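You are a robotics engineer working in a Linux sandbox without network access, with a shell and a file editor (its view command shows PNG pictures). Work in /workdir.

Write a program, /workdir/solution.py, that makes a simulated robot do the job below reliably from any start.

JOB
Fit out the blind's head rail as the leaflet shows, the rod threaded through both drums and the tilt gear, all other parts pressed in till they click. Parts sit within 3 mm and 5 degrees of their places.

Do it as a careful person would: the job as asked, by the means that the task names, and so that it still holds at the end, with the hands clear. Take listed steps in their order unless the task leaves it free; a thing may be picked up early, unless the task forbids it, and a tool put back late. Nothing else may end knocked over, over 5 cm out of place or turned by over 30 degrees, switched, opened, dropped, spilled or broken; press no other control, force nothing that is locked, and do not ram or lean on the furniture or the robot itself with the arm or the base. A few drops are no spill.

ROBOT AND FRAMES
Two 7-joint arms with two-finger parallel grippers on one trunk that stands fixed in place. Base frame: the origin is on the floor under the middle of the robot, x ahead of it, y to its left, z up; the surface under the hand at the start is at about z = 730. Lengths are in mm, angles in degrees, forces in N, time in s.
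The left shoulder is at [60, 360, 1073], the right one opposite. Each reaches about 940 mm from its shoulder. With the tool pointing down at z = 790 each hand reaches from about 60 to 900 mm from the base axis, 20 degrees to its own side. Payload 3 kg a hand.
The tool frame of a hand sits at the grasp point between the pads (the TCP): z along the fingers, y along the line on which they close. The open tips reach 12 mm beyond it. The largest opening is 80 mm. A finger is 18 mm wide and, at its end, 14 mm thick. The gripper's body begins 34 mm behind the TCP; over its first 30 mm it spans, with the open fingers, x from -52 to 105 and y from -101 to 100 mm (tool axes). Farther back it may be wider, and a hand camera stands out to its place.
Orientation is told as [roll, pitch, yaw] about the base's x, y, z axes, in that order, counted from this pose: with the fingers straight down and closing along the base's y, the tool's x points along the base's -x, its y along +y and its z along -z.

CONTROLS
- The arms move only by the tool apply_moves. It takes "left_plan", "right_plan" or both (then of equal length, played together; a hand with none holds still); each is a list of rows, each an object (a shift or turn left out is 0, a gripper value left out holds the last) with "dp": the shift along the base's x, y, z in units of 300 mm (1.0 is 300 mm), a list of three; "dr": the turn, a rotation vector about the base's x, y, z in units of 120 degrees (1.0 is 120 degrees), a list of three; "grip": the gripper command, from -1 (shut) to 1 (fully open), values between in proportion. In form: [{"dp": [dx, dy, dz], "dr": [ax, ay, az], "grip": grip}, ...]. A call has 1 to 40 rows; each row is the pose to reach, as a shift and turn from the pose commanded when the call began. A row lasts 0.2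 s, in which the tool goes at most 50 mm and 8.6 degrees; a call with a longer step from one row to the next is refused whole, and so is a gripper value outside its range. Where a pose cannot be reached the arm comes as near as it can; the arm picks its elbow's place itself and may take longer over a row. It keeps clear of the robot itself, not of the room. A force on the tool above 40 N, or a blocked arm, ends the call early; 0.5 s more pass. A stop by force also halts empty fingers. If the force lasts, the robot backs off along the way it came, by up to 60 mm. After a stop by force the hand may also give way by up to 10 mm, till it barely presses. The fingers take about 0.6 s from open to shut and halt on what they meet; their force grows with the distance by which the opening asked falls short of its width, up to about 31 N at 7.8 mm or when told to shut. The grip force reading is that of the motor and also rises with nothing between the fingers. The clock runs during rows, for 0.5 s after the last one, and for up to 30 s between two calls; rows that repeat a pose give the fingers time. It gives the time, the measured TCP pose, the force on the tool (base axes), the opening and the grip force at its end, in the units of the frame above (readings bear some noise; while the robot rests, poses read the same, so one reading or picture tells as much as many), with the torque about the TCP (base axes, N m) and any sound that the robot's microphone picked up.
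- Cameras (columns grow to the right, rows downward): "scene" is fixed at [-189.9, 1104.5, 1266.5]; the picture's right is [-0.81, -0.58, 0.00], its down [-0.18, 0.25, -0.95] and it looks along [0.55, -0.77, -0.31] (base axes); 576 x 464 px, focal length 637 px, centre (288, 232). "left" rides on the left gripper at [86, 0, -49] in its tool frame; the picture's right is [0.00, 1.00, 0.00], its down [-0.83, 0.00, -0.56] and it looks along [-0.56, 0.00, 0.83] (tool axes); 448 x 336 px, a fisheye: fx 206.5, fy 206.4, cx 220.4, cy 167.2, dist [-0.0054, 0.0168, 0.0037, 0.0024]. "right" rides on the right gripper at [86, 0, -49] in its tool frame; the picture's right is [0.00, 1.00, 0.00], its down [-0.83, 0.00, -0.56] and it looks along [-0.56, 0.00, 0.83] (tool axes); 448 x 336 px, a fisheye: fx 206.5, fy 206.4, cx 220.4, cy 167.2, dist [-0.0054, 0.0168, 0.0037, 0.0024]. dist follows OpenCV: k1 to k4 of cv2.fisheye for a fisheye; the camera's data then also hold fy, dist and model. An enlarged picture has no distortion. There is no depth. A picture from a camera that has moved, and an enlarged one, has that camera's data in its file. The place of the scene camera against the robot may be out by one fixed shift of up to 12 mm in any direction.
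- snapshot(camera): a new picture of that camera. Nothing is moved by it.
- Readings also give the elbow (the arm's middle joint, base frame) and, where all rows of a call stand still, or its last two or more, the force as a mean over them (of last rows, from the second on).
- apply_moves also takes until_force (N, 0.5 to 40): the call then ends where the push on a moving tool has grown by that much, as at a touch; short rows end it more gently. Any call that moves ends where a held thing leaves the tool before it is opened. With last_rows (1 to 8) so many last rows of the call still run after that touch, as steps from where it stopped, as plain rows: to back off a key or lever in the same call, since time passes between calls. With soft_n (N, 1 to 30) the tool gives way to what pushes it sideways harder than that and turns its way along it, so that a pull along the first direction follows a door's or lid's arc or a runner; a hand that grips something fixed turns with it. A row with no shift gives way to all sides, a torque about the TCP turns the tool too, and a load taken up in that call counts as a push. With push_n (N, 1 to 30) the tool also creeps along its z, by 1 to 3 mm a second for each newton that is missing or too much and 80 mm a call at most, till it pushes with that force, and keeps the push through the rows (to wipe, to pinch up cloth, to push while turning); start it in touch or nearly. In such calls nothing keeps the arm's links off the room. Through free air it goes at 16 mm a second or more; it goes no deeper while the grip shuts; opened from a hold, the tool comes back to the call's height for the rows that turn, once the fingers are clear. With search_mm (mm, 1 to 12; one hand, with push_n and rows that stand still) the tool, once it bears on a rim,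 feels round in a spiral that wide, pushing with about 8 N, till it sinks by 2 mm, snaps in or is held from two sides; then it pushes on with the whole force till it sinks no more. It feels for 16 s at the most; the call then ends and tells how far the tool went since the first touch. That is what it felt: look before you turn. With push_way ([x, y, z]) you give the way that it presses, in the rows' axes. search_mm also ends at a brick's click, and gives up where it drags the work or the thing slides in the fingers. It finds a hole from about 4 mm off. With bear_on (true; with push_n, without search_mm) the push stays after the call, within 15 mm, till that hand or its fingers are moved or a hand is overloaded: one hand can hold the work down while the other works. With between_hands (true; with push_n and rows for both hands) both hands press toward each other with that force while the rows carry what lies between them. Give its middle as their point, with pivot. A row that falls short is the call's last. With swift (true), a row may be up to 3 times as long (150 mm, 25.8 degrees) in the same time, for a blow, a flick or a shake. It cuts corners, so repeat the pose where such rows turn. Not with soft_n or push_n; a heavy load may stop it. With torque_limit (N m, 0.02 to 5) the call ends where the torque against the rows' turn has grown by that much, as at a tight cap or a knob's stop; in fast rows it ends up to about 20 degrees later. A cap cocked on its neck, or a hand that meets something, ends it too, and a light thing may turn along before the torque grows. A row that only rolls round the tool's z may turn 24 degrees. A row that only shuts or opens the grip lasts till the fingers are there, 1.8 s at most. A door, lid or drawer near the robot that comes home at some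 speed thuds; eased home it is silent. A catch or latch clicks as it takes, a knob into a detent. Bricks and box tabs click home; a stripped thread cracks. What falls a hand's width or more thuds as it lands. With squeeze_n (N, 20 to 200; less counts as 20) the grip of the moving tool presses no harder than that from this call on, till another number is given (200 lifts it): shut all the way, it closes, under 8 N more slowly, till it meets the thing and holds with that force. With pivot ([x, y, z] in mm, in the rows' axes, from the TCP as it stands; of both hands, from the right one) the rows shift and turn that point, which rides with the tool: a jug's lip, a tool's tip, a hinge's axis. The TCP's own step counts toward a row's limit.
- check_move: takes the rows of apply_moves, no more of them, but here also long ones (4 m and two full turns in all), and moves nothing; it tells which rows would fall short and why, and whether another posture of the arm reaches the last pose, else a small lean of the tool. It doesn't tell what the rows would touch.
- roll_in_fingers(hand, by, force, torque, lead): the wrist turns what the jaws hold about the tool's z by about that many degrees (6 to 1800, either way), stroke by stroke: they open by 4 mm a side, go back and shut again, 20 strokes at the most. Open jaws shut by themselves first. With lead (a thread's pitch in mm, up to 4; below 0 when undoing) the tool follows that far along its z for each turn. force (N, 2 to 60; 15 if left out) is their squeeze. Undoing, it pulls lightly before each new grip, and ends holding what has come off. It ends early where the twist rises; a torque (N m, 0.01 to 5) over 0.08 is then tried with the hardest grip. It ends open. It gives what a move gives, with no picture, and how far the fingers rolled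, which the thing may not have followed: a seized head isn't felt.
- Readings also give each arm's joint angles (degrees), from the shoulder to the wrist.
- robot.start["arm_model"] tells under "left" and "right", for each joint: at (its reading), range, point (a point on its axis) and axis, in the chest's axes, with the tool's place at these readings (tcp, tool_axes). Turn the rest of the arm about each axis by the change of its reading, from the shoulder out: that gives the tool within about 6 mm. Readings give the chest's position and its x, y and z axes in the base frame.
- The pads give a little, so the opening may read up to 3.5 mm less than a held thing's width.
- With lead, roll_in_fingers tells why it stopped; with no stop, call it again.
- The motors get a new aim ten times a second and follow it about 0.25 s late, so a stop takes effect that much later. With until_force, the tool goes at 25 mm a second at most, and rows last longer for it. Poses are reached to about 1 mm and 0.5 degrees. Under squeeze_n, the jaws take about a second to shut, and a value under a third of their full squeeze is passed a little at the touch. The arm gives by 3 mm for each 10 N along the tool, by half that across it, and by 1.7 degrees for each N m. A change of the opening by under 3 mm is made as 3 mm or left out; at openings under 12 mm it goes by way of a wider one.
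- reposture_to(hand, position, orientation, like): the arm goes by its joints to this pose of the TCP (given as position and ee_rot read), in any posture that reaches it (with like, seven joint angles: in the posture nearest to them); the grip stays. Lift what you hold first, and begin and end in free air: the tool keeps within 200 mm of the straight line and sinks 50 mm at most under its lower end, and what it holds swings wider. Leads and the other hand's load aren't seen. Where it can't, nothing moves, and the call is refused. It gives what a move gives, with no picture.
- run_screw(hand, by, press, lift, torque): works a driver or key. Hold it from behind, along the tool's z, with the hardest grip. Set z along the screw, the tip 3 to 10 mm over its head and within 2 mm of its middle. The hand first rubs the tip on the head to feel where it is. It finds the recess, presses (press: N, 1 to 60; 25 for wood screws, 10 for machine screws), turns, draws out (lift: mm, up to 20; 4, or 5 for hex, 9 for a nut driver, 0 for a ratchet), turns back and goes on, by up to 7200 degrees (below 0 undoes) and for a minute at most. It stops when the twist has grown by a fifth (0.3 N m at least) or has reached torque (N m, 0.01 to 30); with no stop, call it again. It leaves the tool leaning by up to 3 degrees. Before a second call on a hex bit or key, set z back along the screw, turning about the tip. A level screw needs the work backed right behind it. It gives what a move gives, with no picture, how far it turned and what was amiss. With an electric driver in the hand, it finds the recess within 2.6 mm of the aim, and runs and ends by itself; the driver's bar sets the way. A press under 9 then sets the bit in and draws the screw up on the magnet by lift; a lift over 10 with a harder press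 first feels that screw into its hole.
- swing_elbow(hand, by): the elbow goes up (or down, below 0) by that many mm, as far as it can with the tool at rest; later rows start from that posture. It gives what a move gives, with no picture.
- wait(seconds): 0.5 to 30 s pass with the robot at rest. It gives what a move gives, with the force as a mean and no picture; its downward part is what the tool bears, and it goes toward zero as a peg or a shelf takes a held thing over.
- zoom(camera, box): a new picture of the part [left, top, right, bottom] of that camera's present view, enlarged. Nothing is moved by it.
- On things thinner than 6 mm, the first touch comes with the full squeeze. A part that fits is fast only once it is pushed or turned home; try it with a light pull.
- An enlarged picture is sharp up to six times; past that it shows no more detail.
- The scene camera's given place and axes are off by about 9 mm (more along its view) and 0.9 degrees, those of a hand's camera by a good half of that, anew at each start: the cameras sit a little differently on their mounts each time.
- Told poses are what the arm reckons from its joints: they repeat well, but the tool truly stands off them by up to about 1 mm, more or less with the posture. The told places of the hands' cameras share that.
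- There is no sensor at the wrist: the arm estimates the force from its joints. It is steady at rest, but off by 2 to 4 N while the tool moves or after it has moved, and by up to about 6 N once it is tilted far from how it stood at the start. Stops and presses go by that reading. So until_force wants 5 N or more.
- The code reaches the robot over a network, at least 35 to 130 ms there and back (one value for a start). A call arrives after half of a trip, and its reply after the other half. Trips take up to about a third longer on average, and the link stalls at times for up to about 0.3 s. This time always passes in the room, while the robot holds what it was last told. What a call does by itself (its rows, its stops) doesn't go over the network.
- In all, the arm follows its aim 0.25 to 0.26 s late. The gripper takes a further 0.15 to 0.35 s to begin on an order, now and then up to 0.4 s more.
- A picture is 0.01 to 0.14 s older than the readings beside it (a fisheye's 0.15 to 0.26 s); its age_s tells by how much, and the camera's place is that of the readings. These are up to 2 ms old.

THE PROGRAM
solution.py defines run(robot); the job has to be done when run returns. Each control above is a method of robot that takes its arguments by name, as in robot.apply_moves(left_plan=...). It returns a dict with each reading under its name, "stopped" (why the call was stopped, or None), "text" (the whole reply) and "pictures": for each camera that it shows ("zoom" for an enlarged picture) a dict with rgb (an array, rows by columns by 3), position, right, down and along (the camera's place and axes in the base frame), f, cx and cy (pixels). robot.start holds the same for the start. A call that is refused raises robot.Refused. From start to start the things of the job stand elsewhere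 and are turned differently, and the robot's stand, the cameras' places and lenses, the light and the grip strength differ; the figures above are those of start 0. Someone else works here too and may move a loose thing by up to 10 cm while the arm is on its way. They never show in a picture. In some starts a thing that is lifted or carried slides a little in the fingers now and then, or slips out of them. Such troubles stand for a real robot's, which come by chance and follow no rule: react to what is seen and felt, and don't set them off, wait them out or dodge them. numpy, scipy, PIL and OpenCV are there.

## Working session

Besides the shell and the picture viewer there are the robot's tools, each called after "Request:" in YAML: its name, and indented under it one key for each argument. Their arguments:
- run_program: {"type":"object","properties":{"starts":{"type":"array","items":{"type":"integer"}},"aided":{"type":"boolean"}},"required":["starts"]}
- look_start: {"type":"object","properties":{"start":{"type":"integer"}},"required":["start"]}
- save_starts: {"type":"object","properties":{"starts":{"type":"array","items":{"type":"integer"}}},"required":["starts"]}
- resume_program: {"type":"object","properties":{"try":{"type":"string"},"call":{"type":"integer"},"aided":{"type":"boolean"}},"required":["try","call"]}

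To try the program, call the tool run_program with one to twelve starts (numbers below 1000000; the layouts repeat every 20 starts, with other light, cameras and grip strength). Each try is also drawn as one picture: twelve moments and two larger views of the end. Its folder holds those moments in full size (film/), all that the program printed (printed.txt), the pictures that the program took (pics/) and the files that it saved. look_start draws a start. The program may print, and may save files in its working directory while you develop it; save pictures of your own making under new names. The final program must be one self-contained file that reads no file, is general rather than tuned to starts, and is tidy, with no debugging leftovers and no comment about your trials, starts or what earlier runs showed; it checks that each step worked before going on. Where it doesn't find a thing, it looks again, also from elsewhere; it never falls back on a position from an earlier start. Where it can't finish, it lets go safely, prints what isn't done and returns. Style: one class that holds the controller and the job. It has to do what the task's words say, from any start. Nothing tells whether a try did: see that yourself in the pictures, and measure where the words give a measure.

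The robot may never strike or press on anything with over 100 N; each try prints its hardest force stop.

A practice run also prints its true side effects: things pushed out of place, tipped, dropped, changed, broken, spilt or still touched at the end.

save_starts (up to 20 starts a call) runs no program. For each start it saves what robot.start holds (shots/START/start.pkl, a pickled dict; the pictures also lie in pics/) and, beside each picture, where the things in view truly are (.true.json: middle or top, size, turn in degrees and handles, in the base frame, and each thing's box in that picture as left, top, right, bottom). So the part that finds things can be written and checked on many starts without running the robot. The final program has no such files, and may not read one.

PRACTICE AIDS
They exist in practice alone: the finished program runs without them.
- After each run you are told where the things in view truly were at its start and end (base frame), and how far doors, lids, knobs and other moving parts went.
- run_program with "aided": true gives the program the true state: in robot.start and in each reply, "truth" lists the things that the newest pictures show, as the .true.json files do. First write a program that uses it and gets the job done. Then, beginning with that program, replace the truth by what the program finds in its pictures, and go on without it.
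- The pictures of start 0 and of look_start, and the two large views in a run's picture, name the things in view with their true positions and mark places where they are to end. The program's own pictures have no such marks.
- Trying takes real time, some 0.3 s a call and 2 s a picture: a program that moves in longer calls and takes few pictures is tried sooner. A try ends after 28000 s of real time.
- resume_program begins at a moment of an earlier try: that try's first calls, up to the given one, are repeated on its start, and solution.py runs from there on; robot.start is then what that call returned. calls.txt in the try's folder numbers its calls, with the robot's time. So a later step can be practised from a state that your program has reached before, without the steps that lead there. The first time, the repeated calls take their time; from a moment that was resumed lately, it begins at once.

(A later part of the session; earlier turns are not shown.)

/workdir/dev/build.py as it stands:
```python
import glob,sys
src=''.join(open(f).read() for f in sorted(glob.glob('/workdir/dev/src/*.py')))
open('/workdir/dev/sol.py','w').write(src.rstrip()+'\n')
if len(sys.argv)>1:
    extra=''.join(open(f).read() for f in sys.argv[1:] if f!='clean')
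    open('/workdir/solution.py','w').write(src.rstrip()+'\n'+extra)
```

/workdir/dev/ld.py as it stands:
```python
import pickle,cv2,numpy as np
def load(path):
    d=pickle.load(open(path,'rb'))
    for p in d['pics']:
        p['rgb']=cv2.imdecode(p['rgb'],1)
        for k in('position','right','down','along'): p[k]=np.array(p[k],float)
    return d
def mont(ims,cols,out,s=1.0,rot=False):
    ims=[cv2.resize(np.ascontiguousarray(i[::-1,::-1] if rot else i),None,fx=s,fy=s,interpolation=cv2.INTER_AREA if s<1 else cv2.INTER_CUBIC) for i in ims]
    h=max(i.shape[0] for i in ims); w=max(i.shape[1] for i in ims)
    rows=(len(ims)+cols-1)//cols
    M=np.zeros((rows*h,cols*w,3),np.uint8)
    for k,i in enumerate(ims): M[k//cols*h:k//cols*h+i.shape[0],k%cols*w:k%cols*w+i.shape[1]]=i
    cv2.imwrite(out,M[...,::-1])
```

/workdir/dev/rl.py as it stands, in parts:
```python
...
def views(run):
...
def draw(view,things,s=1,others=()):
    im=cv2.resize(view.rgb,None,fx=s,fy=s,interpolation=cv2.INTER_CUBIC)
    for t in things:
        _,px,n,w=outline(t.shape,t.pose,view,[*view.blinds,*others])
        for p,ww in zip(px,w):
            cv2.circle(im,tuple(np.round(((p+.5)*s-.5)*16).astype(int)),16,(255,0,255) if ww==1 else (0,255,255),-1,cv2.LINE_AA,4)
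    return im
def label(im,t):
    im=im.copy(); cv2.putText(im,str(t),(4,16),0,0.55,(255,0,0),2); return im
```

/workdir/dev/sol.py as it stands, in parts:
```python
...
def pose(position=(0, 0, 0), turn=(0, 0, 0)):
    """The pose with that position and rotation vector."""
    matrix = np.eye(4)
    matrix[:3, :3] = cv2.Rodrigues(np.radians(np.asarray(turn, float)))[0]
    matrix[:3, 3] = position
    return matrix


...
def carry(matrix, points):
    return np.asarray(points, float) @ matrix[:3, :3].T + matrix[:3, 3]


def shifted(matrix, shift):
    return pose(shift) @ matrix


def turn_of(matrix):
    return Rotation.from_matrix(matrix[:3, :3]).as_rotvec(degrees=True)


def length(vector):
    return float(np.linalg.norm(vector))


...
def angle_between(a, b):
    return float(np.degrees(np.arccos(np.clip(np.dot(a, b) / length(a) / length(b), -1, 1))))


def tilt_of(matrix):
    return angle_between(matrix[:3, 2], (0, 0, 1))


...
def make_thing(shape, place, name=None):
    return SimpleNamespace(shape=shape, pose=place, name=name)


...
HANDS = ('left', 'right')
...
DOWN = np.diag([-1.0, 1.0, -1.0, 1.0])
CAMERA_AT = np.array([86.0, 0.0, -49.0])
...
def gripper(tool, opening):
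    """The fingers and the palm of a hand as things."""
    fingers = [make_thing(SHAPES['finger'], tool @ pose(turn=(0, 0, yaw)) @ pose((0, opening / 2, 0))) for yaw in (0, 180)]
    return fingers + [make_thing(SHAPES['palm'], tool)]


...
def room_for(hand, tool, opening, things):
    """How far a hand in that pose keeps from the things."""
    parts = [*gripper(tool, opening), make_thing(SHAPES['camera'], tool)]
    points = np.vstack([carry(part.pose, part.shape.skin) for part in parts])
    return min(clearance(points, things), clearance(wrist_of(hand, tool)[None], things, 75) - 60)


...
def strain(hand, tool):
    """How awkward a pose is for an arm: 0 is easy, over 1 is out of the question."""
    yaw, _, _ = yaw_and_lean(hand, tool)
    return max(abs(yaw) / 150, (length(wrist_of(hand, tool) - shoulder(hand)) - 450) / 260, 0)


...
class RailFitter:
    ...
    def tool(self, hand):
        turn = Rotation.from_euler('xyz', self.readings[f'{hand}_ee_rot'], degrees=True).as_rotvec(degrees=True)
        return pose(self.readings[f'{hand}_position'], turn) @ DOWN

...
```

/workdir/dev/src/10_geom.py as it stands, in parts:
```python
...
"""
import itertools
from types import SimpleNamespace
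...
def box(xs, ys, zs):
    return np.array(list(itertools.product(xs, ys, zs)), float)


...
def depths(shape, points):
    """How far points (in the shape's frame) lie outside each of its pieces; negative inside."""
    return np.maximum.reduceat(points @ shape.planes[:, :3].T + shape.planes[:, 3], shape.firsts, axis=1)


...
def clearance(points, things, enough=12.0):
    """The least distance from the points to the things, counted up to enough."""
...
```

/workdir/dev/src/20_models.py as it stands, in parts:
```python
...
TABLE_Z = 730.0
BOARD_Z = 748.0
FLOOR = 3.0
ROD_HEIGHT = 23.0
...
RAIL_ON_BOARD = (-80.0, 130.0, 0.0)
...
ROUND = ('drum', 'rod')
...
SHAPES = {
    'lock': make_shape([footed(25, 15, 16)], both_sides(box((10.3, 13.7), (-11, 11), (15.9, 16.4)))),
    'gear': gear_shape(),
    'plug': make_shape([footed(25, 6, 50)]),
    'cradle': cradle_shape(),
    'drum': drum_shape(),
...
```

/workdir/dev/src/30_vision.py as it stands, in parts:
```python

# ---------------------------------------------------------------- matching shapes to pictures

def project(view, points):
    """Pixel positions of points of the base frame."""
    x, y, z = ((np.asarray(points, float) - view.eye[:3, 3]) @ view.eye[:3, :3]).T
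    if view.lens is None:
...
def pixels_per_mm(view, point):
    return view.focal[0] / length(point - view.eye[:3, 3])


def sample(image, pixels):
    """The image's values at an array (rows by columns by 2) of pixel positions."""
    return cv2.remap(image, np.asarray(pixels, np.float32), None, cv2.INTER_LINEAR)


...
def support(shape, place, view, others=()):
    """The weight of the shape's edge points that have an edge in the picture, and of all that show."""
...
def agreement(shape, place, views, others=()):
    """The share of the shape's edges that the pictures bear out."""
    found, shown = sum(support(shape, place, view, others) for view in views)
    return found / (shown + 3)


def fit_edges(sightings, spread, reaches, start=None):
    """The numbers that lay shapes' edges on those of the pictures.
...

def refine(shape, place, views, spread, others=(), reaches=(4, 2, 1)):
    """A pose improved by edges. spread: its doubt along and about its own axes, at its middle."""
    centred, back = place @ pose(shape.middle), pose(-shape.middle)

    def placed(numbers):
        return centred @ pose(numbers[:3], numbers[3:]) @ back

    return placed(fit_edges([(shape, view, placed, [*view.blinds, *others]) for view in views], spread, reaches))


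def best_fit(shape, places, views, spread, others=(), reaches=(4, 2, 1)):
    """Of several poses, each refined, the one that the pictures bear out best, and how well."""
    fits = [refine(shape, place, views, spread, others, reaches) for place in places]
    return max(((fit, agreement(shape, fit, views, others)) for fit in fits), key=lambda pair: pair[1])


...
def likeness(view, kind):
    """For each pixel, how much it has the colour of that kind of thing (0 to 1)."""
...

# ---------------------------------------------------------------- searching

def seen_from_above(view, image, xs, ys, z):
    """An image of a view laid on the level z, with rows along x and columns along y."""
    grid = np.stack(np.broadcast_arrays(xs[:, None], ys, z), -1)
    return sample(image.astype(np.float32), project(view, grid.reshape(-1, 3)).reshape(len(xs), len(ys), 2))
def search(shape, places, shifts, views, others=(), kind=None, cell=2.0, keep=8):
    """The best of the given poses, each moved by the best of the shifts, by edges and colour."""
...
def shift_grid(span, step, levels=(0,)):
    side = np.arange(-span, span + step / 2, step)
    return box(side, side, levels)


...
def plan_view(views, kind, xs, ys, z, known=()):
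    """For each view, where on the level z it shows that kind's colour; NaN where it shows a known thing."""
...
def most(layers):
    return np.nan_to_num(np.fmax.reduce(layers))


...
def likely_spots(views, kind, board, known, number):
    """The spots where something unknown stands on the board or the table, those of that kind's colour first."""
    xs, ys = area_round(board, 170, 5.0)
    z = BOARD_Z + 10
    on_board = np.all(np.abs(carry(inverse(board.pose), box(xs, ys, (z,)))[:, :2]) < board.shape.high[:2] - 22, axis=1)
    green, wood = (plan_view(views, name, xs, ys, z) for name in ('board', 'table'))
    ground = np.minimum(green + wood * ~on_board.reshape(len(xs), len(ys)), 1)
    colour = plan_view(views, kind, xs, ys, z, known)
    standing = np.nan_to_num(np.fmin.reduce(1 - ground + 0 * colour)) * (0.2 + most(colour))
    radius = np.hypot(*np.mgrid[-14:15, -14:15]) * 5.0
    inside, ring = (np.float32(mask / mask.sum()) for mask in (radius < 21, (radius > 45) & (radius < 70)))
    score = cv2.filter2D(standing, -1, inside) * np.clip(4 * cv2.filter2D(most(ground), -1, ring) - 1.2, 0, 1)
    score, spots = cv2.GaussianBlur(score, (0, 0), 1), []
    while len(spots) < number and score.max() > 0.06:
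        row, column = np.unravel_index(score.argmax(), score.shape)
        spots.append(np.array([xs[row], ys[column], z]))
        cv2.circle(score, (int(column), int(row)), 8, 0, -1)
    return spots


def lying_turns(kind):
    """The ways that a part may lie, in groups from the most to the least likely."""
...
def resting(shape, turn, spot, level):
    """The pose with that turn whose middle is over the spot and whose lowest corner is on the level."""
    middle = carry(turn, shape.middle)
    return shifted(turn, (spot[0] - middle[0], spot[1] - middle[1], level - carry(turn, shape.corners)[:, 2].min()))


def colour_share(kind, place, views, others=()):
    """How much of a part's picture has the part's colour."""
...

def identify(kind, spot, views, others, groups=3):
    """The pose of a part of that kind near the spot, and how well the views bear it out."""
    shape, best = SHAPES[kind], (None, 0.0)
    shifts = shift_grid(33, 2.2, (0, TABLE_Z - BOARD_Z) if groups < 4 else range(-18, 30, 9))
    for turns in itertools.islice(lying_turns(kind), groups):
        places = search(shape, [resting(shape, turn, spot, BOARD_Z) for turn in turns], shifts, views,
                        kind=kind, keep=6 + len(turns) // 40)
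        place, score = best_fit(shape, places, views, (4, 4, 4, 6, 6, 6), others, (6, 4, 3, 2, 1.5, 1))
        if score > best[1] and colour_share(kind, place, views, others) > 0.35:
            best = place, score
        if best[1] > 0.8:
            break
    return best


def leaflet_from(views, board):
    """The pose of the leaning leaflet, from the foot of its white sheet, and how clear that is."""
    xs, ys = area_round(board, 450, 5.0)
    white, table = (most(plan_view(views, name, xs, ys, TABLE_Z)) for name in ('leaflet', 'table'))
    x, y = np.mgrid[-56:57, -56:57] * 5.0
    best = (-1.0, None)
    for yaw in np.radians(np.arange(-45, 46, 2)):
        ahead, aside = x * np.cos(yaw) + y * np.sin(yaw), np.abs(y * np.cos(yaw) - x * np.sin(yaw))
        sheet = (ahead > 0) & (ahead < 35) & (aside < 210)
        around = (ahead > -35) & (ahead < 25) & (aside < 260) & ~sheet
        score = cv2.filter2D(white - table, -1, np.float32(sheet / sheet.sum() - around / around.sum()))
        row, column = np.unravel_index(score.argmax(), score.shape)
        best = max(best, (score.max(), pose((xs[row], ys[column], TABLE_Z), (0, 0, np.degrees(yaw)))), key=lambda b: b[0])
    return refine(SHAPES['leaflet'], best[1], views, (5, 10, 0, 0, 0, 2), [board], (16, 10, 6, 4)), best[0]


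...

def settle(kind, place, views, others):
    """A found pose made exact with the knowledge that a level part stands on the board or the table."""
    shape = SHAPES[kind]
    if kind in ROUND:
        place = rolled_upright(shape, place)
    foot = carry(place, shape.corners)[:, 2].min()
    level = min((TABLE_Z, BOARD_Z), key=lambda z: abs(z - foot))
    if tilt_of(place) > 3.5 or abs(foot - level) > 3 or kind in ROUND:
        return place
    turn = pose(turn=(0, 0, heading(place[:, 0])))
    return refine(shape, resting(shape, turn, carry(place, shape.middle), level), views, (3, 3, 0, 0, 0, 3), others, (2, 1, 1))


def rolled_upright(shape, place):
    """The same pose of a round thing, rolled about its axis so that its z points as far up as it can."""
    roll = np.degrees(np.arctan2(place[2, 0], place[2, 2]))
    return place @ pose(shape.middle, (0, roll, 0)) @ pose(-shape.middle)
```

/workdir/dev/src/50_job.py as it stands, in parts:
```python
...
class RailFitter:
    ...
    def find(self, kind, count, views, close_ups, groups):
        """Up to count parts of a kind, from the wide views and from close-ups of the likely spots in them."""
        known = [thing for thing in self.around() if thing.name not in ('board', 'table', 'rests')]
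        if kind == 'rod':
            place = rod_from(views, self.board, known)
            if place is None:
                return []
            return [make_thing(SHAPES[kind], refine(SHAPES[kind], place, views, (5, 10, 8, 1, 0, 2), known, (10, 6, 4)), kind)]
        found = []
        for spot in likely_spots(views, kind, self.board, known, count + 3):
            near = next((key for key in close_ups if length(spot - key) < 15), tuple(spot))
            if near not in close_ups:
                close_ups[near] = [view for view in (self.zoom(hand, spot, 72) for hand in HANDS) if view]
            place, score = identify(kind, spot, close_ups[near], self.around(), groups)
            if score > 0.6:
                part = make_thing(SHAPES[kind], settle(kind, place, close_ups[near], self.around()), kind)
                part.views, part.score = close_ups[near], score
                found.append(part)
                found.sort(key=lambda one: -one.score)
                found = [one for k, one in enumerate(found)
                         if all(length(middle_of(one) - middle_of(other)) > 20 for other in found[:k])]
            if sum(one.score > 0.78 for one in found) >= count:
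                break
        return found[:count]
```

View /workdir/dev/out/a.png

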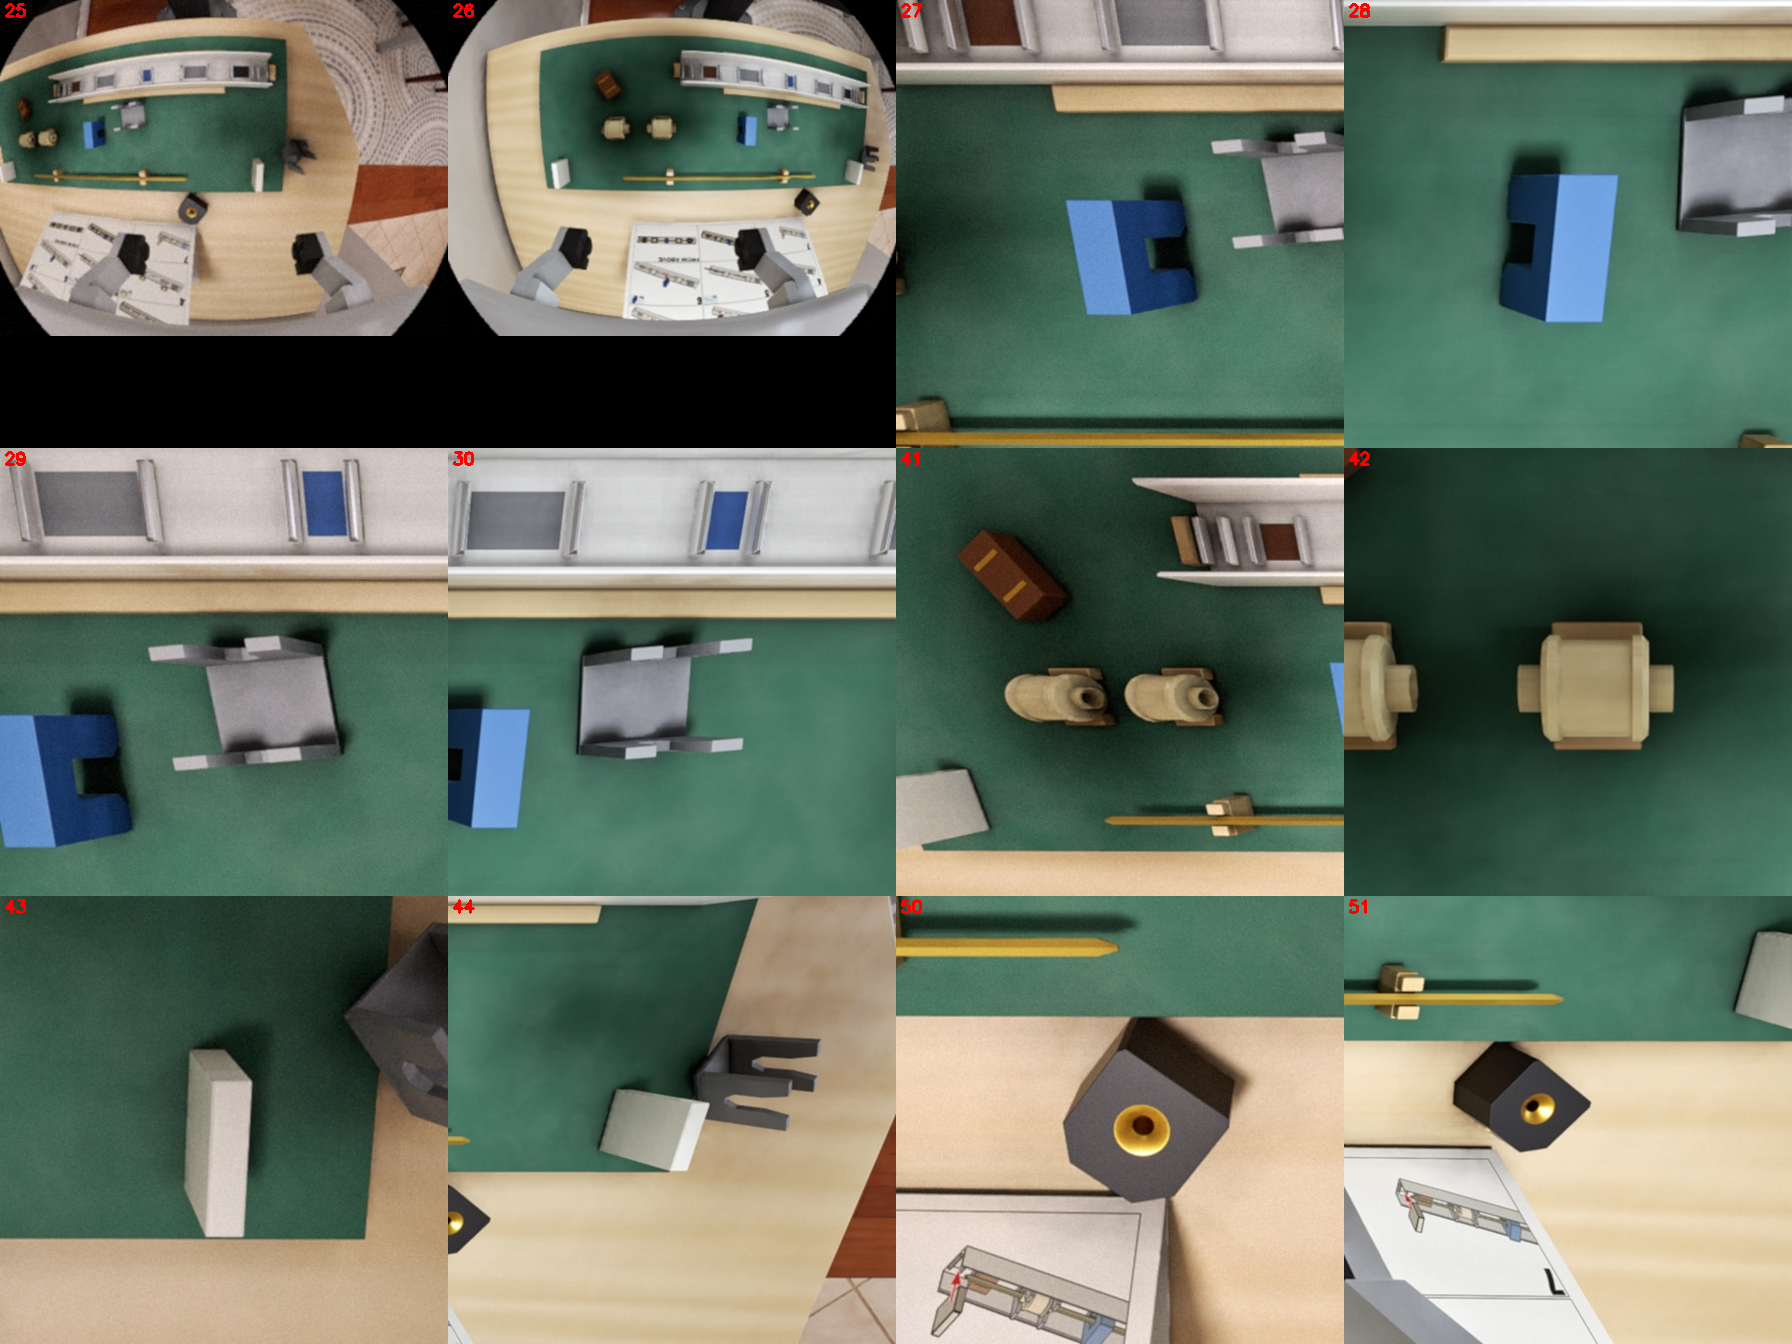

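```bash
cd /workdir; cat > dev/t9.py <<'EOF'
from rl import *
V,st,L=views('009_start7')
for h,m in st['mounts'].items():
    e=pose(-CAMERA_AT)@m@pose(CAMERA_AT); print(h,e[:3,3].round(2),turn_of(e).round(2))
T={'brace':pose((548,-113,748)),'cradle':pose((519,-33,748),(0,0,95)),'drum':pose((548,-268,749)),'plug':pose((630,207,748))}
ims=[]
for k,ii in (('brace',(27,28)),('cradle',(29,30)),('drum',(41,42)),('plug',(43,44))):
    for i in ii:
        p=refine(SHAPES[k],T[k],[V[i]],(5,5,0,0,0,2),(),(6,4,3,2,1,1))
        print(k,i,V[i].hand,(p[:3,3]-T[k][:3,3]).round(1),round(agreement(SHAPES[k],p,[V[i]]),2),V[i].eye[:3,3].round(0))
        ims.append(label(draw(V[i],[make_thing(SHAPES[k],T[k])]),i))
mont(ims,4,'dev/out/a.png')
for i in (8,10,12,14,17,19,21,23):
    R=[t for t in st['things'] if t[0]=='rail'][0][1]
    p=refine(SHAPES['rail'],R,[V[i]],(3,3,0,0,0,0),(),(3,2,1,1))
    print(i,(p[:3,3]-R[:3,3]).round(2),round(agreement(SHAPES['rail'],p,[V[i]]),2))
EOF
python3 dev/t9.py
```

```text
left [ 5.12  0.56 -0.83] [ 0.16 -0.13  0.42]
right [ 2.96  3.71 -3.3 ] [ 0.14 -0.16  0.16]
brace 27 left [ 0.9  0.  -0. ] 0.92 [ 525.  141. 1136.]
brace 28 right [-0.6 -0.5 -0. ] 0.94 [ 528. -256. 1137.]
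cradle 29 left [ 0.7 -0.3  0. ] 0.86 [ 525.  141. 1136.]
cradle 30 right [-0.8  0.1  0. ] 0.82 [ 528. -256. 1137.]
drum 41 left [1.4 0.1 0. ] 0.7 [ 525.  141. 1136.]
drum 42 right [-0.5 -0.5  0. ] 0.89 [ 528. -256. 1137.]
plug 43 left [-0.1  0.1 -0. ] 0.96 [ 525.  141. 1136.]
plug 44 right [-1.2 -1.7  0. ] 0.89 [ 528. -256. 1137.]
8 [0.24 0.62 0.  ] 0.77
10 [0.6  0.03 0.  ] 0.86
12 [0.49 0.16 0.  ] 0.78
14 [-0.06  0.18 -0.  ] 0.78
17 [-0.01 -0.45  0.  ] 0.85
19 [ 0.45  0.24 -0.  ] 0.89
21 [ 0.45 -0.19 -0.  ] 0.82
23 [-0.44 -0.65 -0.  ] 0.83
```

View /workdir/dev/out/a.png

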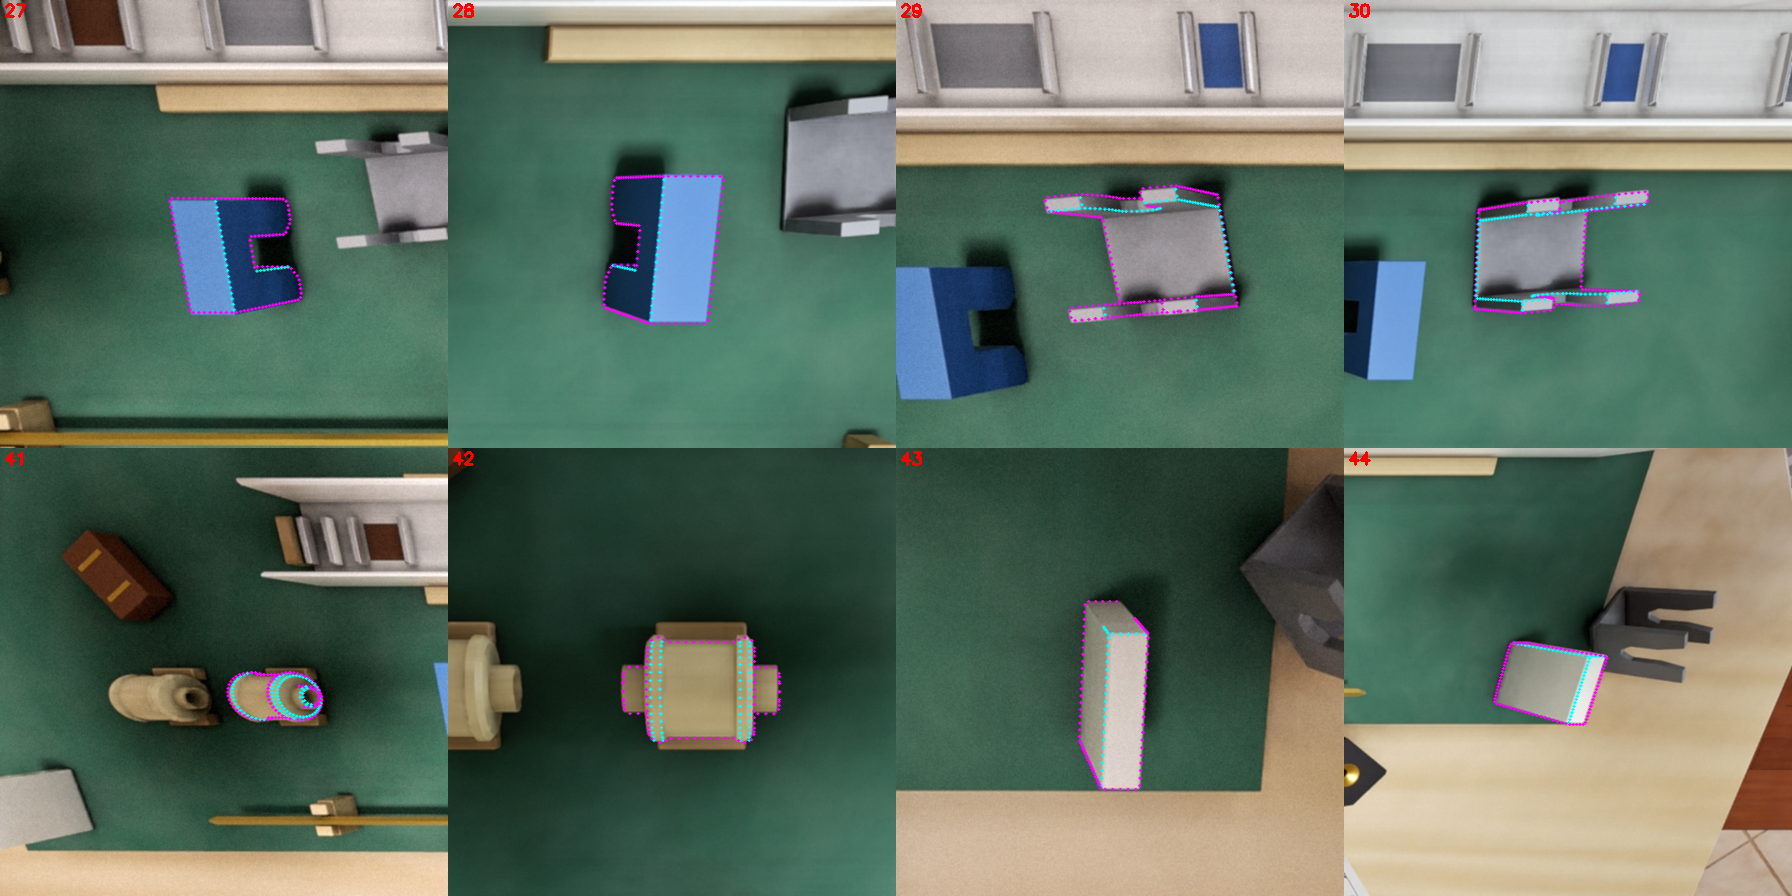

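```bash
cd /workdir; head -14 runs/009_start7/calls.txt | cut -c1-160; python3 - <<'EOF'
import re
p='dev/src/30_vision.py'; s=open(p).read()
s=s.replace('''    """The share of the shape's edges that the pictures bear out."""
    found, shown = sum(support(shape, place, view, others) for view in views)
    return found / (shown + 3)
''','''    """The share of the shape's edges that the pictures bear out."""
    places = [refine(shape, place, [view], (SLACK,) * 3 + (0,) * 3, others, (2, 1)) for view in views] if views[1:] else [place]
    found, shown = sum(support(shape, own, view, others) for own, view in zip(places, views))
    return found / (shown + 3)
''')
s=s.replace('''def refine(shape, place, views, spread, others=(), reaches=(4, 2, 1)):
    """A pose improved by edges. spread: its doubt along and about its own axes, at its middle."""
    centred, back = place @ pose(shape.middle), pose(-shape.middle)

    def placed(numbers):
        return centred @ pose(numbers[:3], numbers[3:]) @ back

    return placed(fit_edges([(shape, view, placed, [*view.blinds, *others]) for view in views], spread, reaches))
''','''def refine(shape, place, views, spread, others=(), reaches=(4, 2, 1), slack=SLACK):
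    """A pose improved by edges. spread: its doubt along and about its own axes, at its middle.

    Of several views each may be out by the slack, as the arm stands a little off its told pose.
    """
    centred, back = place @ pose(shape.middle), pose(-shape.middle)

    def placed(numbers, own=slice(0)):
        return centred @ pose(numbers[:3] + numbers[own].reshape(-1, 3).sum(0), numbers[3:6]) @ back

    sightings = [(shape, view, lambda n, k=k: placed(n, slice(6 + 3 * k, 9 + 3 * k)), [*view.blinds, *others])
                 for k, view in enumerate(views)]
    return placed(fit_edges(sightings, [*spread] + [slack] * 3 * len(views) * (len(views) > 1), reaches))
''')
s=s.replace('''# ---------------------------------------------------------------- matching shapes to pictures
''','''# ---------------------------------------------------------------- matching shapes to pictures

SLACK = 0.8

''')
old=s[s.index("    ground = np.minimum(green + wood"):s.index("    score, spots = cv2.GaussianBlur")]
new='''    ground = np.minimum(green + wood * ~on_board.reshape(len(xs), len(ys)), 1)
    colour = plan_view(views, kind, xs, ys, z, known)
    standing = np.nan_to_num(np.fmin.reduce(1 - ground + 0 * colour)) * (0.3 + most(colour))
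    explained = np.maximum(most(ground), 0.9 * np.isnan(colour).all(axis=0), dtype=np.float32)
    radius = np.hypot(*np.mgrid[-14:15, -14:15]) * 5.0
    inside, ring = (np.float32(mask / mask.sum()) for mask in (radius < 21, (radius > 45) & (radius < 70)))
    score = cv2.filter2D(standing, -1, inside) * np.clip(2.5 * cv2.filter2D(explained, -1, ring) - 1, 0, 1) ** 2
'''
s=s.replace(old,new)
s=s.replace("score.max() > 0.06","score.max() > 0.03")
old=s[s.index("def identify("):s.index("def leaflet_from")]
new='''def shows_colour(view, kind, spot):
    """Whether a patch of that kind's colour shows near the spot."""
    patch = max(3, round(12 * pixels_per_mm(view, spot)))
    pixels = project(view, spot + shift_grid(24, 6, (-15, 5, 25)))
    return sample(cv2.blur(likeness(view, kind), (patch, patch)), pixels[None]).max() > 0.35


def identify(kind, spot, views, others, groups=3):
    """The pose of a part of that kind near the spot, and how well the views bear it out."""
    shape, best = SHAPES[kind], (None, 0.0)
    if not any(shows_colour(view, kind, spot) for view in views):
        return best
    shifts = shift_grid(33, 2.2, (0, TABLE_Z - BOARD_Z) if groups < 4 else range(-18, 45, 9))
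    for turns in itertools.islice(lying_turns(kind), groups):
        places = search(shape, [resting(shape, turn, spot, BOARD_Z) for turn in turns], shifts, views,
                        kind=kind, keep=5 + len(turns) // 50)
        place, score = best_fit(shape, places, views, (4, 4, 4, 6, 6, 6), others, (6, 4, 3, 2, 1.5, 1))
        if score > best[1] + 0.03 and colour_share(kind, place, views, others) > 0.3:
            best = place, score
        if best[1] > SURE:
            break
    return best


'''
s=s.replace(old,new)
s=s.replace('''# ---------------------------------------------------------------- searching
''','''# ---------------------------------------------------------------- searching

SURE = 0.76

''')
old=s[s.index("def settle("):s.index("def rolled_upright")]
new='''def settle(kind, place, views, others):
    """A found pose made exact with the knowledge that a level part rests on the board or the table."""
    shape = SHAPES[kind]
    if kind in ROUND:
        place = rolled_upright(shape, place)
    upright = np.arange(3) == np.abs(place[2, :3]).argmax()
    up = place[:3, :3] @ (upright * np.sign(place[2, :3]))
    turn = pose(turn=np.degrees(np.cross(up, (0, 0, 1)))) @ shifted(place, -place[:3, 3])
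    levels = [resting(shape, turn, carry(place, shape.middle), level) for level in (TABLE_Z, BOARD_Z)]
    level = min(levels, key=lambda one: length(one[:3, 3] - place[:3, 3]))
    if angle_between(up, (0, 0, 1)) > 5 or length(carry(level, shape.middle) - carry(place, shape.middle)) > 5:
        return place
    return refine(shape, level, views, (*(3 * ~upright), *(3 * upright)), others, (3, 2, 1, 1))


'''
s=s.replace(old,new)
open(p,'w').write(s)
p='dev/src/50_job.py'; s=open(p).read()
s=s.replace("one.score > 0.78","one.score > SURE").replace("known, count + 3)","known, count + 4)")
open(p,'w').write(s)
EOF
python3 dev/build.py
cat > dev/t9.py <<'EOF'
from rl import *
import time,sys
for run,(a,b) in (('009_start7',(25,26)),('009_start16',(25,26))):
    V,st,L=views(run)
    fx=[make_thing(SHAPES[n],p,n) for n,p,_ in st['things'] if n in('board','rail','rests','table','leaflet')]
    known=[t for t in fx if t.name in('rail','leaflet')]
    for k in ('brace','lock','drum','gear','cradle','plug'):
        print(k,[s[:2].round().astype(int).tolist() for s in likely_spots([V[a],V[b]],k,fx[0],known,6)])
        known+=[make_thing(SHAPES[n],p,n) for n,p,_ in st['things'] if n==k]
V,st,L=views('009_start7')
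fx=[make_thing(SHAPES[n],p,n) for n,p,_ in st['things'] if n in('board','rail','rests','table','leaflet')]
for k,sp,ii in (('brace',(548,-110),(27,28)),('brace',(518,-35),(29,30)),('cradle',(518,-35),(29,30)),('plug',(518,-35),(29,30)),('drum',(548,-275),(41,42)),('drum',(548,-365),(33,34)),('plug',(628,210),(43,44)),('plug',(633,-484),(31,32)),('lock',(468,-365),(35,36)),('gear',(708,80),(50,51)),('cradle',(588,275),(46,47)),('gear',(588,275),(46,47))):
    t=time.time(); vs=[V[i] for i in ii]
    p,s=identify(k,np.array([*sp,758.]),vs,fx)
    if p is None: print(k,sp,None,round(time.time()-t,1)); continue
    p=settle(k,p,vs,fx)
    print(k,sp,round(s,2),carry(p,SHAPES[k].middle).round(1),turn_of(p).round(1),round(tilt_of(p),1),round(time.time()-t,1))
EOF
python3 dev/t9.py
```

```text
1 1.7 s apply_moves
2 1.9 s snapshot
3 2.1 s snapshot
4 2.6 s snapshot
5 3.1 s snapshot
6 5.5 s apply_moves
7 7.8 s apply_moves
8 7.9 s zoom
9 11.4 s apply_moves
10 11.5 s zoom
11 14.4 s apply_moves
12 14.6 s zoom
13 17.9 s apply_moves
14 18.0 s zoom
brace [[549, -110], [519, -35], [634, -485], [549, -355], [549, -270], [469, -370]]
lock [[469, -365], [314, -310], [314, -400], [319, -350], [549, -355], [549, -270]]
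drum [[549, -275], [549, -365], [629, 210], [634, -485], [304, -630], [539, 440]]
gear [[589, 275], [304, -115], [709, 80], [314, -215], [314, 115], [529, -35]]
cradle [[519, -35], [589, 275], [634, -485], [534, 440], [304, -105], [309, -645]]
plug [[634, -485], [534, 440], [304, -635], [634, 210], [519, -35], [314, 190]]
brace [[498, 42], [483, 107], [583, -333], [498, -203], [543, 447], [498, -118]]
lock [[403, -173], [268, -173], [543, 432], [263, -253], [498, -203], [273, -213]]
drum [[498, -123], [498, -213], [583, 362], [583, -333], [253, -493], [593, 137]]
gear [[548, 457], [648, 257], [488, 102], [253, 147], [253, 222], [218, -413]]
cradle [[483, 107], [583, -333], [548, 462], [483, 587], [258, -498], [263, 317]]
plug [[583, -333], [583, 362], [253, -493], [483, 587], [263, 317], [718, 147]]
brace (548, -110) 0.93 [ 548.1 -113.2  773. ] [0. 0. 0.] 0.0 1.2
brace (518, -35) None 0.1
cradle (518, -35) 0.85 [519.  -33.1 769.3] [ 0.   0.  94.8] 0.0 1.9
plug (518, -35) 0.51 [518.7 -35.2 755. ] [0.  0.  4.9] 0.0 7.2
drum (548, -275) 0.82 [ 548.5 -268.6  765. ] [   0.    0. -180.] 0.0 1.4
drum (548, -365) 0.74 [ 548.6 -353.6  765. ] [   0.    0. -180.] 0.0 9.2
plug (628, 210) 0.92 [629.5 206.6 773. ] [  -0.     0.  -179.8] 0.0 1.1
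plug (633, -484) 0.92 [ 630.7 -473.   773. ] [   0.    -0.  -179.9] 0.0 1.1
lock (468, -365) 0.85 [ 464.5 -369.3  756. ] [-0.  0. 34.] 0.0 1.2
gear (708, 80) 0.79 [714.4  79.9 747. ] [82.7 42.1 42.1] 90.0 2.9
cradle (588, 275) 0.8 [595.2 289.1 762.2] [-21.7   8.1  40.6] 22.7 1.3
gear (588, 275) 0.33 [587.5 285.3 755. ] [ -0.    0.  171.1] 0.0 8.0
```

```bash
cd /workdir; cat > dev/src/45_plans.py <<'EOF'

# ---------------------------------------------------------------- planning grasps

GRIP_SITES = {  # for putting a part into the rail: the axis that the fingers close along, x and z of the TCP
    'lock': [(1, 0, 22), (1, 8, 22)],
    'gear': [(1, 0, 41), (1, 0, 47), (1, 0, 52)],
    'plug': [(1, 0, 47), (1, 0, 53), (0, 0, 51.5)],
    'cradle': [(1, 6, 24), (1, 14, 36)],
    'drum': [(1, 0, 20), (1, 0, 25)],
    'brace': [(1, 0, 45), (1, 0, 52)],
}
MOST_LEAN = 63
APPROACH = 55
RELEASE = 7


def make_grip(shape, axis, place, cost):
    """A way to hold a thing: the tool's pose in the thing's frame, and the width between the pads."""
    return SimpleNamespace(pose=place, width=(shape.high - shape.low)[axis], cost=cost)


def seating_grips(kind):
    """The grips from above with which a part can go into the rail."""
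    return [make_grip(SHAPES[kind], axis, pose((x, 0, z), (0, 0, yaw + 90 * (axis == 0))) @ pose(turn=(0, lean, 0)) @ DOWN,
                      0.25 * rank + abs(lean) / 30)
            for rank, (axis, offset, z) in enumerate(GRIP_SITES[kind])
            for x in {offset, -offset} for yaw in (0, 180) for lean in (0, -12, 12, -24, 24)]


def turning_grips(part, turn):
    """Grips that keep off the ground both as the part lies and once it has that turn."""
    shape, ups, grips = part.shape, np.array([part.pose[2, :3], turn[2, :3]]), []
    grounds = (shape.corners @ ups.T).min(axis=0)
    pad = box(np.linspace(-8, 8, 7), (0,), np.linspace(-4.5, 11, 7))
    for axis in np.flatnonzero(np.abs(ups).max(axis=0) < 0.6):
        closing, first, second = np.roll(np.eye(3), -axis, axis=0)
        width = (shape.high - shape.low)[axis]
        hand = np.vstack([carry(thing.pose, thing.shape.corners) for thing in gripper(np.eye(4), width + 10)])
        sites = shape.middle + shift_grid(33, 3)[:, :2] @ [first, second]
        for angle, sign in itertools.product(range(0, 360, 5), (1, -1)):
            frame = pose(turn=closing * angle)
            frame[:3, :3] = frame[:3, :3] @ np.transpose([sign * first, sign * closing, np.cross(first, closing)])
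            if np.max(ups @ frame[:3, 2]) > -np.cos(np.radians(MOST_LEAN)):
                continue
            free = sites[np.all(sites @ ups.T + (carry(frame, hand) @ ups.T).min(axis=0) > grounds + 2.5, axis=1)]
            touched = (free[:, None] + carry(frame, pad)).reshape(-1, 3)
            contact = np.min([(depths(shape, touched + side * closing * (width / 2 - 2)).min(axis=1) < 0).reshape(len(free), len(pad))
                              .mean(axis=1) for side in (1, -1)], axis=0)
            costs = 0.6 * (1 - contact) + np.linalg.norm(free + 3 * frame[:3, 2] - shape.middle, axis=1) / 50
            while np.any(contact > 0.18):
                best = np.where(contact > 0.18, costs, np.inf).argmin()
                grips.append(make_grip(shape, axis, shifted(frame, free[best]), costs[best]))
                contact[np.linalg.norm(free - free[best], axis=1) < 13] = 0
    return grips


def effort(hand, tool):
    """What speaks against a pose of a hand; infinite where it is out of the question."""
    lean, awkward = angle_between(tool[:3, 2], (0, 0, -1)), strain(hand, tool)
    return np.inf if lean > MOST_LEAN or awkward > 1 else (lean / 70) ** 2 + awkward ** 3


def room_to_take(hand, tool, width, things):
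    """The most room that a hand has on its way in to a grip, and the opening that gives it."""
    best = (-np.inf, None)
    for opening in (width + 14, width + 10, width + 6):
        room = room_for(hand, tool, opening, things)
        if room > max(best[0], 0):
            room = min(room, *(room_for(hand, tool @ pose((0, 0, -back)), opening, things) for back in (20, APPROACH)))
        if room < best[0] or room < -5:
            break
        best = room, opening
    return best


def transfers(part, grips, goals, others, least=2.0):
    """The ways to carry a part to one of the goals without touching the others, the best first.

    A goal is a pose of the part and its cost.
    """
    queue, count, takes = [], itertools.count(), {}
    for grip, hand in itertools.product(grips, HANDS):
        queue.append((grip.cost + effort(hand, part.pose @ grip.pose), next(count), hand, grip, None))
    heapq.heapify(queue)
    while queue and queue[0][0] < np.inf:
        cost, _, hand, grip, goal = heapq.heappop(queue)
        if goal is None:
            room, takes[hand, id(grip)] = room_to_take(hand, part.pose @ grip.pose, grip.width, [*others, part])
            for place, extra in goals if room >= least else ():
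                extra += effort(hand, place @ grip.pose) + 0.4 * max(4.5 - room, 0)
                heapq.heappush(queue, (cost + extra, next(count), hand, grip, place))
        elif room_for(hand, goal @ grip.pose, grip.width + RELEASE, others) > 1.2:
            yield SimpleNamespace(part=part, hand=hand, grip=grip, opening=takes[hand, id(grip)], goal=goal)


def free_spots(board, things, near, number=4):
    """Spots on the board with room for a hand all round, those near the given point first."""
    grid = carry(board.pose, box(np.arange(-110, 111, 10), np.arange(-350, 351, 10), (0,)))
    things = [thing for thing in things if thing.name not in ('board', 'table')]
    rooms = np.array([clearance(spot + box((0,), (0,), (6, 21, 40)), things, 75) for spot in grid])
    costs = np.where(rooms > 38, (75 - rooms) / 30 + np.linalg.norm(grid - near, axis=1) / 700, np.inf)
    spots = []
    while len(spots) < number and costs.min() < np.inf:
        spots.append((grid[costs.argmin()], costs.min()))
        costs[np.linalg.norm(grid - spots[-1][0], axis=1) < 90] = np.inf
    return spots


def stands_on(shape, turn, spots):
    """Goals that lay a thing with that turn, at any yaw, on one of the spots."""
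    return [(resting(shape, pose(turn=(0, 0, yaw)) @ turn, spot, BOARD_Z), cost + 0.1 * (yaw % 180 > 0))
            for spot, cost in spots for yaw in range(0, 360, 30)]


def better_turns(part):
    """How a part may be laid down on its way to standing: upright, else on the faces that it can be tipped onto."""
    flats = [pose(turn=turn) for turn in ((90, 0, 0), (-90, 0, 0), (0, 90, 0), (0, -90, 0), (180, 0, 0))]
    if part.name == 'drum':
        return [np.eye(4), max(flats[:2], key=lambda flat: flat[2, :3] @ part.pose[2, :3])]
    return [np.eye(4)] + sorted(flats, key=lambda flat: 2 * (flat[2, 2] < -0.5) - flat[2, :3] @ part.pose[2, :3])
EOF
sed -i 's/^import itertools$/import heapq\nimport itertools/' dev/src/10_geom.py
python3 dev/build.py
cat > dev/t10.py <<'EOF'
from rl import *
import json,glob,time,sys
NAMES={'tape drum':'drum','tilt rod':'rod','cord lock':'lock','end plug':'plug','drum cradle':'cradle','tilt gear':'gear','centre brace':'brace'}
def world(s):
    T={}
    for f in glob.glob(f'/workdir/shots/{s}/pics/*true.json'):
        for t in json.load(open(f))['things']: T[(t['name'],tuple(t['centre']))]=t
    T=list(T.values())
    rail=[t for t in T if 'rail' in t['name']][0]
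    B=pose((rail['centre'][0]+80,rail['centre'][1]-130,748))
    fx=[make_thing(SHAPES['board'],B,'board'),make_thing(SHAPES['rail'],B@pose(RAIL_ON_BOARD),'rail'),make_thing(SHAPES['rests'],B,'rests'),make_thing(SHAPES['table'],np.eye(4),'table')]
    loose=[]
    for t in T:
        if 'leaflet' in t['name']:
            R=pose(turn=(0,0,t['yaw']+90)); c=np.array([*t['centre'][:2],730]); fx.append(make_thing(SHAPES['leaflet'],shifted(R,c-carry(R,(93,0,0))),'leaflet'))
        if t['name'] not in NAMES: continue
        k=NAMES[t['name']]; sh=SHAPES[k]
        R=pose(turn=(0,0,t['yaw']+90))
        if k=='cradle' and 5<t['tilt']<60: R=pose(turn=(-t['tilt'],0,0))@R
        elif t['tilt']>60 and k!='rod' and k!='drum': R=pose(turn=(0,0,53))@pose(turn=(90,0,0))
        P=shifted(R,np.array(t['centre'])-carry(R,sh.middle))
        loose.append(make_thing(sh,P,k))
    return fx,loose
def seat_pose(rail,kind,y): return rail.pose@pose((0,y,FLOOR+(ROD_HEIGHT-17 if kind=='drum' else 0)))
ORDER=[('lock',-175),('gear',180),('plug',219),('cradle',95),('cradle',-95),('drum',95),('drum',-95),('rod',0),('brace',0),('plug',-219)]
def desc(w):
    tk=w.part.pose@w.grip.pose; pt=w.goal@w.grip.pose
    return f"{w.hand[0]}({w.grip.pose[0,3]:.0f},{w.grip.pose[2,3]:.0f})w{w.grip.width:.0f}+{w.opening-w.grip.width:.0f}/l{180-tilt_of(tk):.0f},{180-tilt_of(pt):.0f}/s{strain(w.hand,tk):.1f},{strain(w.hand,pt):.1f}"
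if __name__=='__main__':
  for s in map(int,sys.argv[1:]):
    fx,loose=world(s); fitted=[]; out=[]; t0=time.time()
    for kind,y in ORDER:
        c=[t for t in loose if t.name==kind]
        if not c: out.append(kind+' unseen'); continue
        part=max(c,key=lambda t:t.pose[1,3]); loose=[t for t in loose if t is not part]
        goal=seat_pose(fx[1],kind,y)
        if kind=='rod': fitted.append(make_thing(part.shape,shifted(goal,(0,0,23)),kind)); continue
        for att in range(4):
            others=fx+loose+fitted
            w=next(transfers(part,seating_grips(kind),[(goal,0),(goal@pose(turn=(0,0,180)),0)],others),None)
            if w:
                if w.grip.cost>0 or att or max(strain(w.hand,part.pose@w.grip.pose),strain(w.hand,w.goal@w.grip.pose))>0.75 or w.opening-w.grip.width<10: out.append(kind+' '+desc(w))
                break
            spots=free_spots(fx[0],others,goal[:3,3])
            for turn in better_turns(part):
                w=next(transfers(part,turning_grips(part,turn),stands_on(part.shape,turn,spots),others),None)
                if w: break
            if not w: out.append(kind+' NONE'); break
            out.append(f'{kind} MOVE {desc(w)} to {(w.goal[:2,3]-fx[0].pose[:2,3]).round().tolist()} tilt {tilt_of(w.goal):.0f}')
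            part.pose=w.goal
        fitted.append(make_thing(part.shape,goal,kind))
    print(s,f'{time.time()-t0:.0f}s','; '.join(out),flush=True)
EOF
(python3 dev/t10.py 0 1 2 3 4 5 6 7 8 9 > dev/out/p1.txt 2>&1 &  python3 dev/t10.py 10 11 12 13 14 15 16 17 18 19 > dev/out/p2.txt 2>&1; wait); cat dev/out/p1.txt dev/out/p2.txt
```

```text
0 6s lock MOVE l(0,17)w50+10/l0,0/s0.6,0.1 to [-80.0, -190.0] tilt 0; lock l(0,22)w30+14/l0,0/s0.5,0.6; plug l(0,52)w50+14/l0,0/s0.3,0.4
1 1s plug l(0,52)w50+14/l0,0/s0.3,0.3
Traceback (most recent call last):
  File "/workdir/dev/t10.py", line 31, in <module>
    fx,loose=world(s); fitted=[]; out=[]; t0=time.time()
             ~~~~~^^^
  File "/workdir/dev/t10.py", line 9, in world
    rail=[t for t in T if 'rail' in t['name']][0]
         ~~~~~~~~~~~~~~~~~~~~~~~~~~~~~~~~~~~~~^^^
IndexError: list index out of range
10 1s gear l(0,41)w34+14/l0,0/s0.8,0.4; plug l(0,52)w50+14/l0,0/s0.4,0.2
11 3s lock r(-8,22)w30+10/l0,0/s0.5,0.6; plug l(0,52)w50+14/l0,0/s0.3,0.4
12 2s plug l(0,52)w50+14/l0,0/s0.3,0.2
13 7s lock MOVE r(0,17)w50+10/l0,0/s0.5,0.1 to [-80.0, -190.0] tilt 0; lock l(0,22)w30+14/l0,0/s0.5,0.5; gear l(0,47)w34+10/l0,0/s0.3,0.3; plug l(0,52)w50+14/l0,0/s0.3,0.3
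14 2s lock r(-8,22)w30+6/l0,0/s0.1,0.6; plug l(0,52)w50+14/l0,0/s0.3,0.2
15 1s gear l(0,47)w34+10/l0,0/s0.4,0.4; plug l(0,52)w50+14/l0,0/s0.3,0.2
16 6s plug l(0,52)w50+14/l0,0/s0.3,0.3; cradle MOVE l(0,36)w50+14/l45,45/s0.4,0.3 to [40.0, 310.0] tilt 0; cradle l(6,24)w46+14/l0,0/s0.3,0.4
17 11s plug MOVE l(0,28)w12+14/l0,0/s0.3,0.4 to [110.0, 280.0] tilt 0; plug l(0,52)w50+14/l0,0/s0.2,0.2
18 1s plug l(0,52)w50+14/l0,0/s0.3,0.4
19 4s plug l(0,52)w50+14/l0,0/s0.3,0.3; cradle l(-14,36)w46+14/l28,0/s0.3,0.4; cradle l(14,36)w46+6/l0,0/s0.4,0.5
```

```bash
cd /workdir; python3 - <<'EOF'
p='dev/t10.py'; s=open(p).read()
s=s.replace("""    rail=[t for t in T if 'rail' in t['name']][0]
    B=pose((rail['centre'][0]+80,rail['centre'][1]-130,748))
""","""    rod=[t for t in T if 'rod' in t['name']][0]
    B=pose((rod['centre'][0]-121,rod['centre'][1],748))
""")
open(p,'w').write(s)
EOF
(python3 dev/t10.py 2 3 4 5  > dev/out/p1.txt 2>&1 &  python3 dev/t10.py 6 7 8 9 > dev/out/p2.txt 2>&1; wait); cat dev/out/p1.txt dev/out/p2.txt
```

```text
2 1s plug l(0,52)w50+14/l0,0/s0.2,0.2
3 1s plug l(0,52)w50+14/l0,0/s0.3,0.3
4 17s gear MOVE r(0,25)w50+14/l5,5/s0.6,0.4 to [-80.0, -165.0] tilt 90; gear MOVE r(0,28)w50+10/l30,60/s0.2,0.2 to [-80.0, -190.0] tilt 0; gear r(0,41)w34+14/l0,0/s0.4,0.5; plug l(0,52)w50+14/l0,0/s0.2,0.2
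5 1s plug l(0,52)w50+14/l0,0/s0.3,0.3; cradle l(-14,36)w46+14/l0,0/s0.1,0.4
6 1s plug l(0,52)w50+14/l0,0/s0.3,0.2
7 10s gear MOVE l(0,25)w50+10/l10,10/s0.6,0.1 to [40.0, 275.0] tilt 90; gear MOVE l(0,34)w50+14/l55,35/s0.6,0.1 to [40.0, 250.0] tilt 0; gear l(0,41)w34+14/l0,0/s0.5,0.5; plug l(0,52)w50+14/l0,0/s0.2,0.2; cradle r(-14,36)w46+10/l0,0/s0.2,0.5
8 2s gear l(0,52)w34+10/l0,0/s0.3,0.4; plug l(0,52)w50+14/l0,0/s0.2,0.2
9 1s plug l(0,52)w50+14/l0,0/s0.3,0.2; cradle l(14,36)w46+14/l25,0/s0.4,0.5
```

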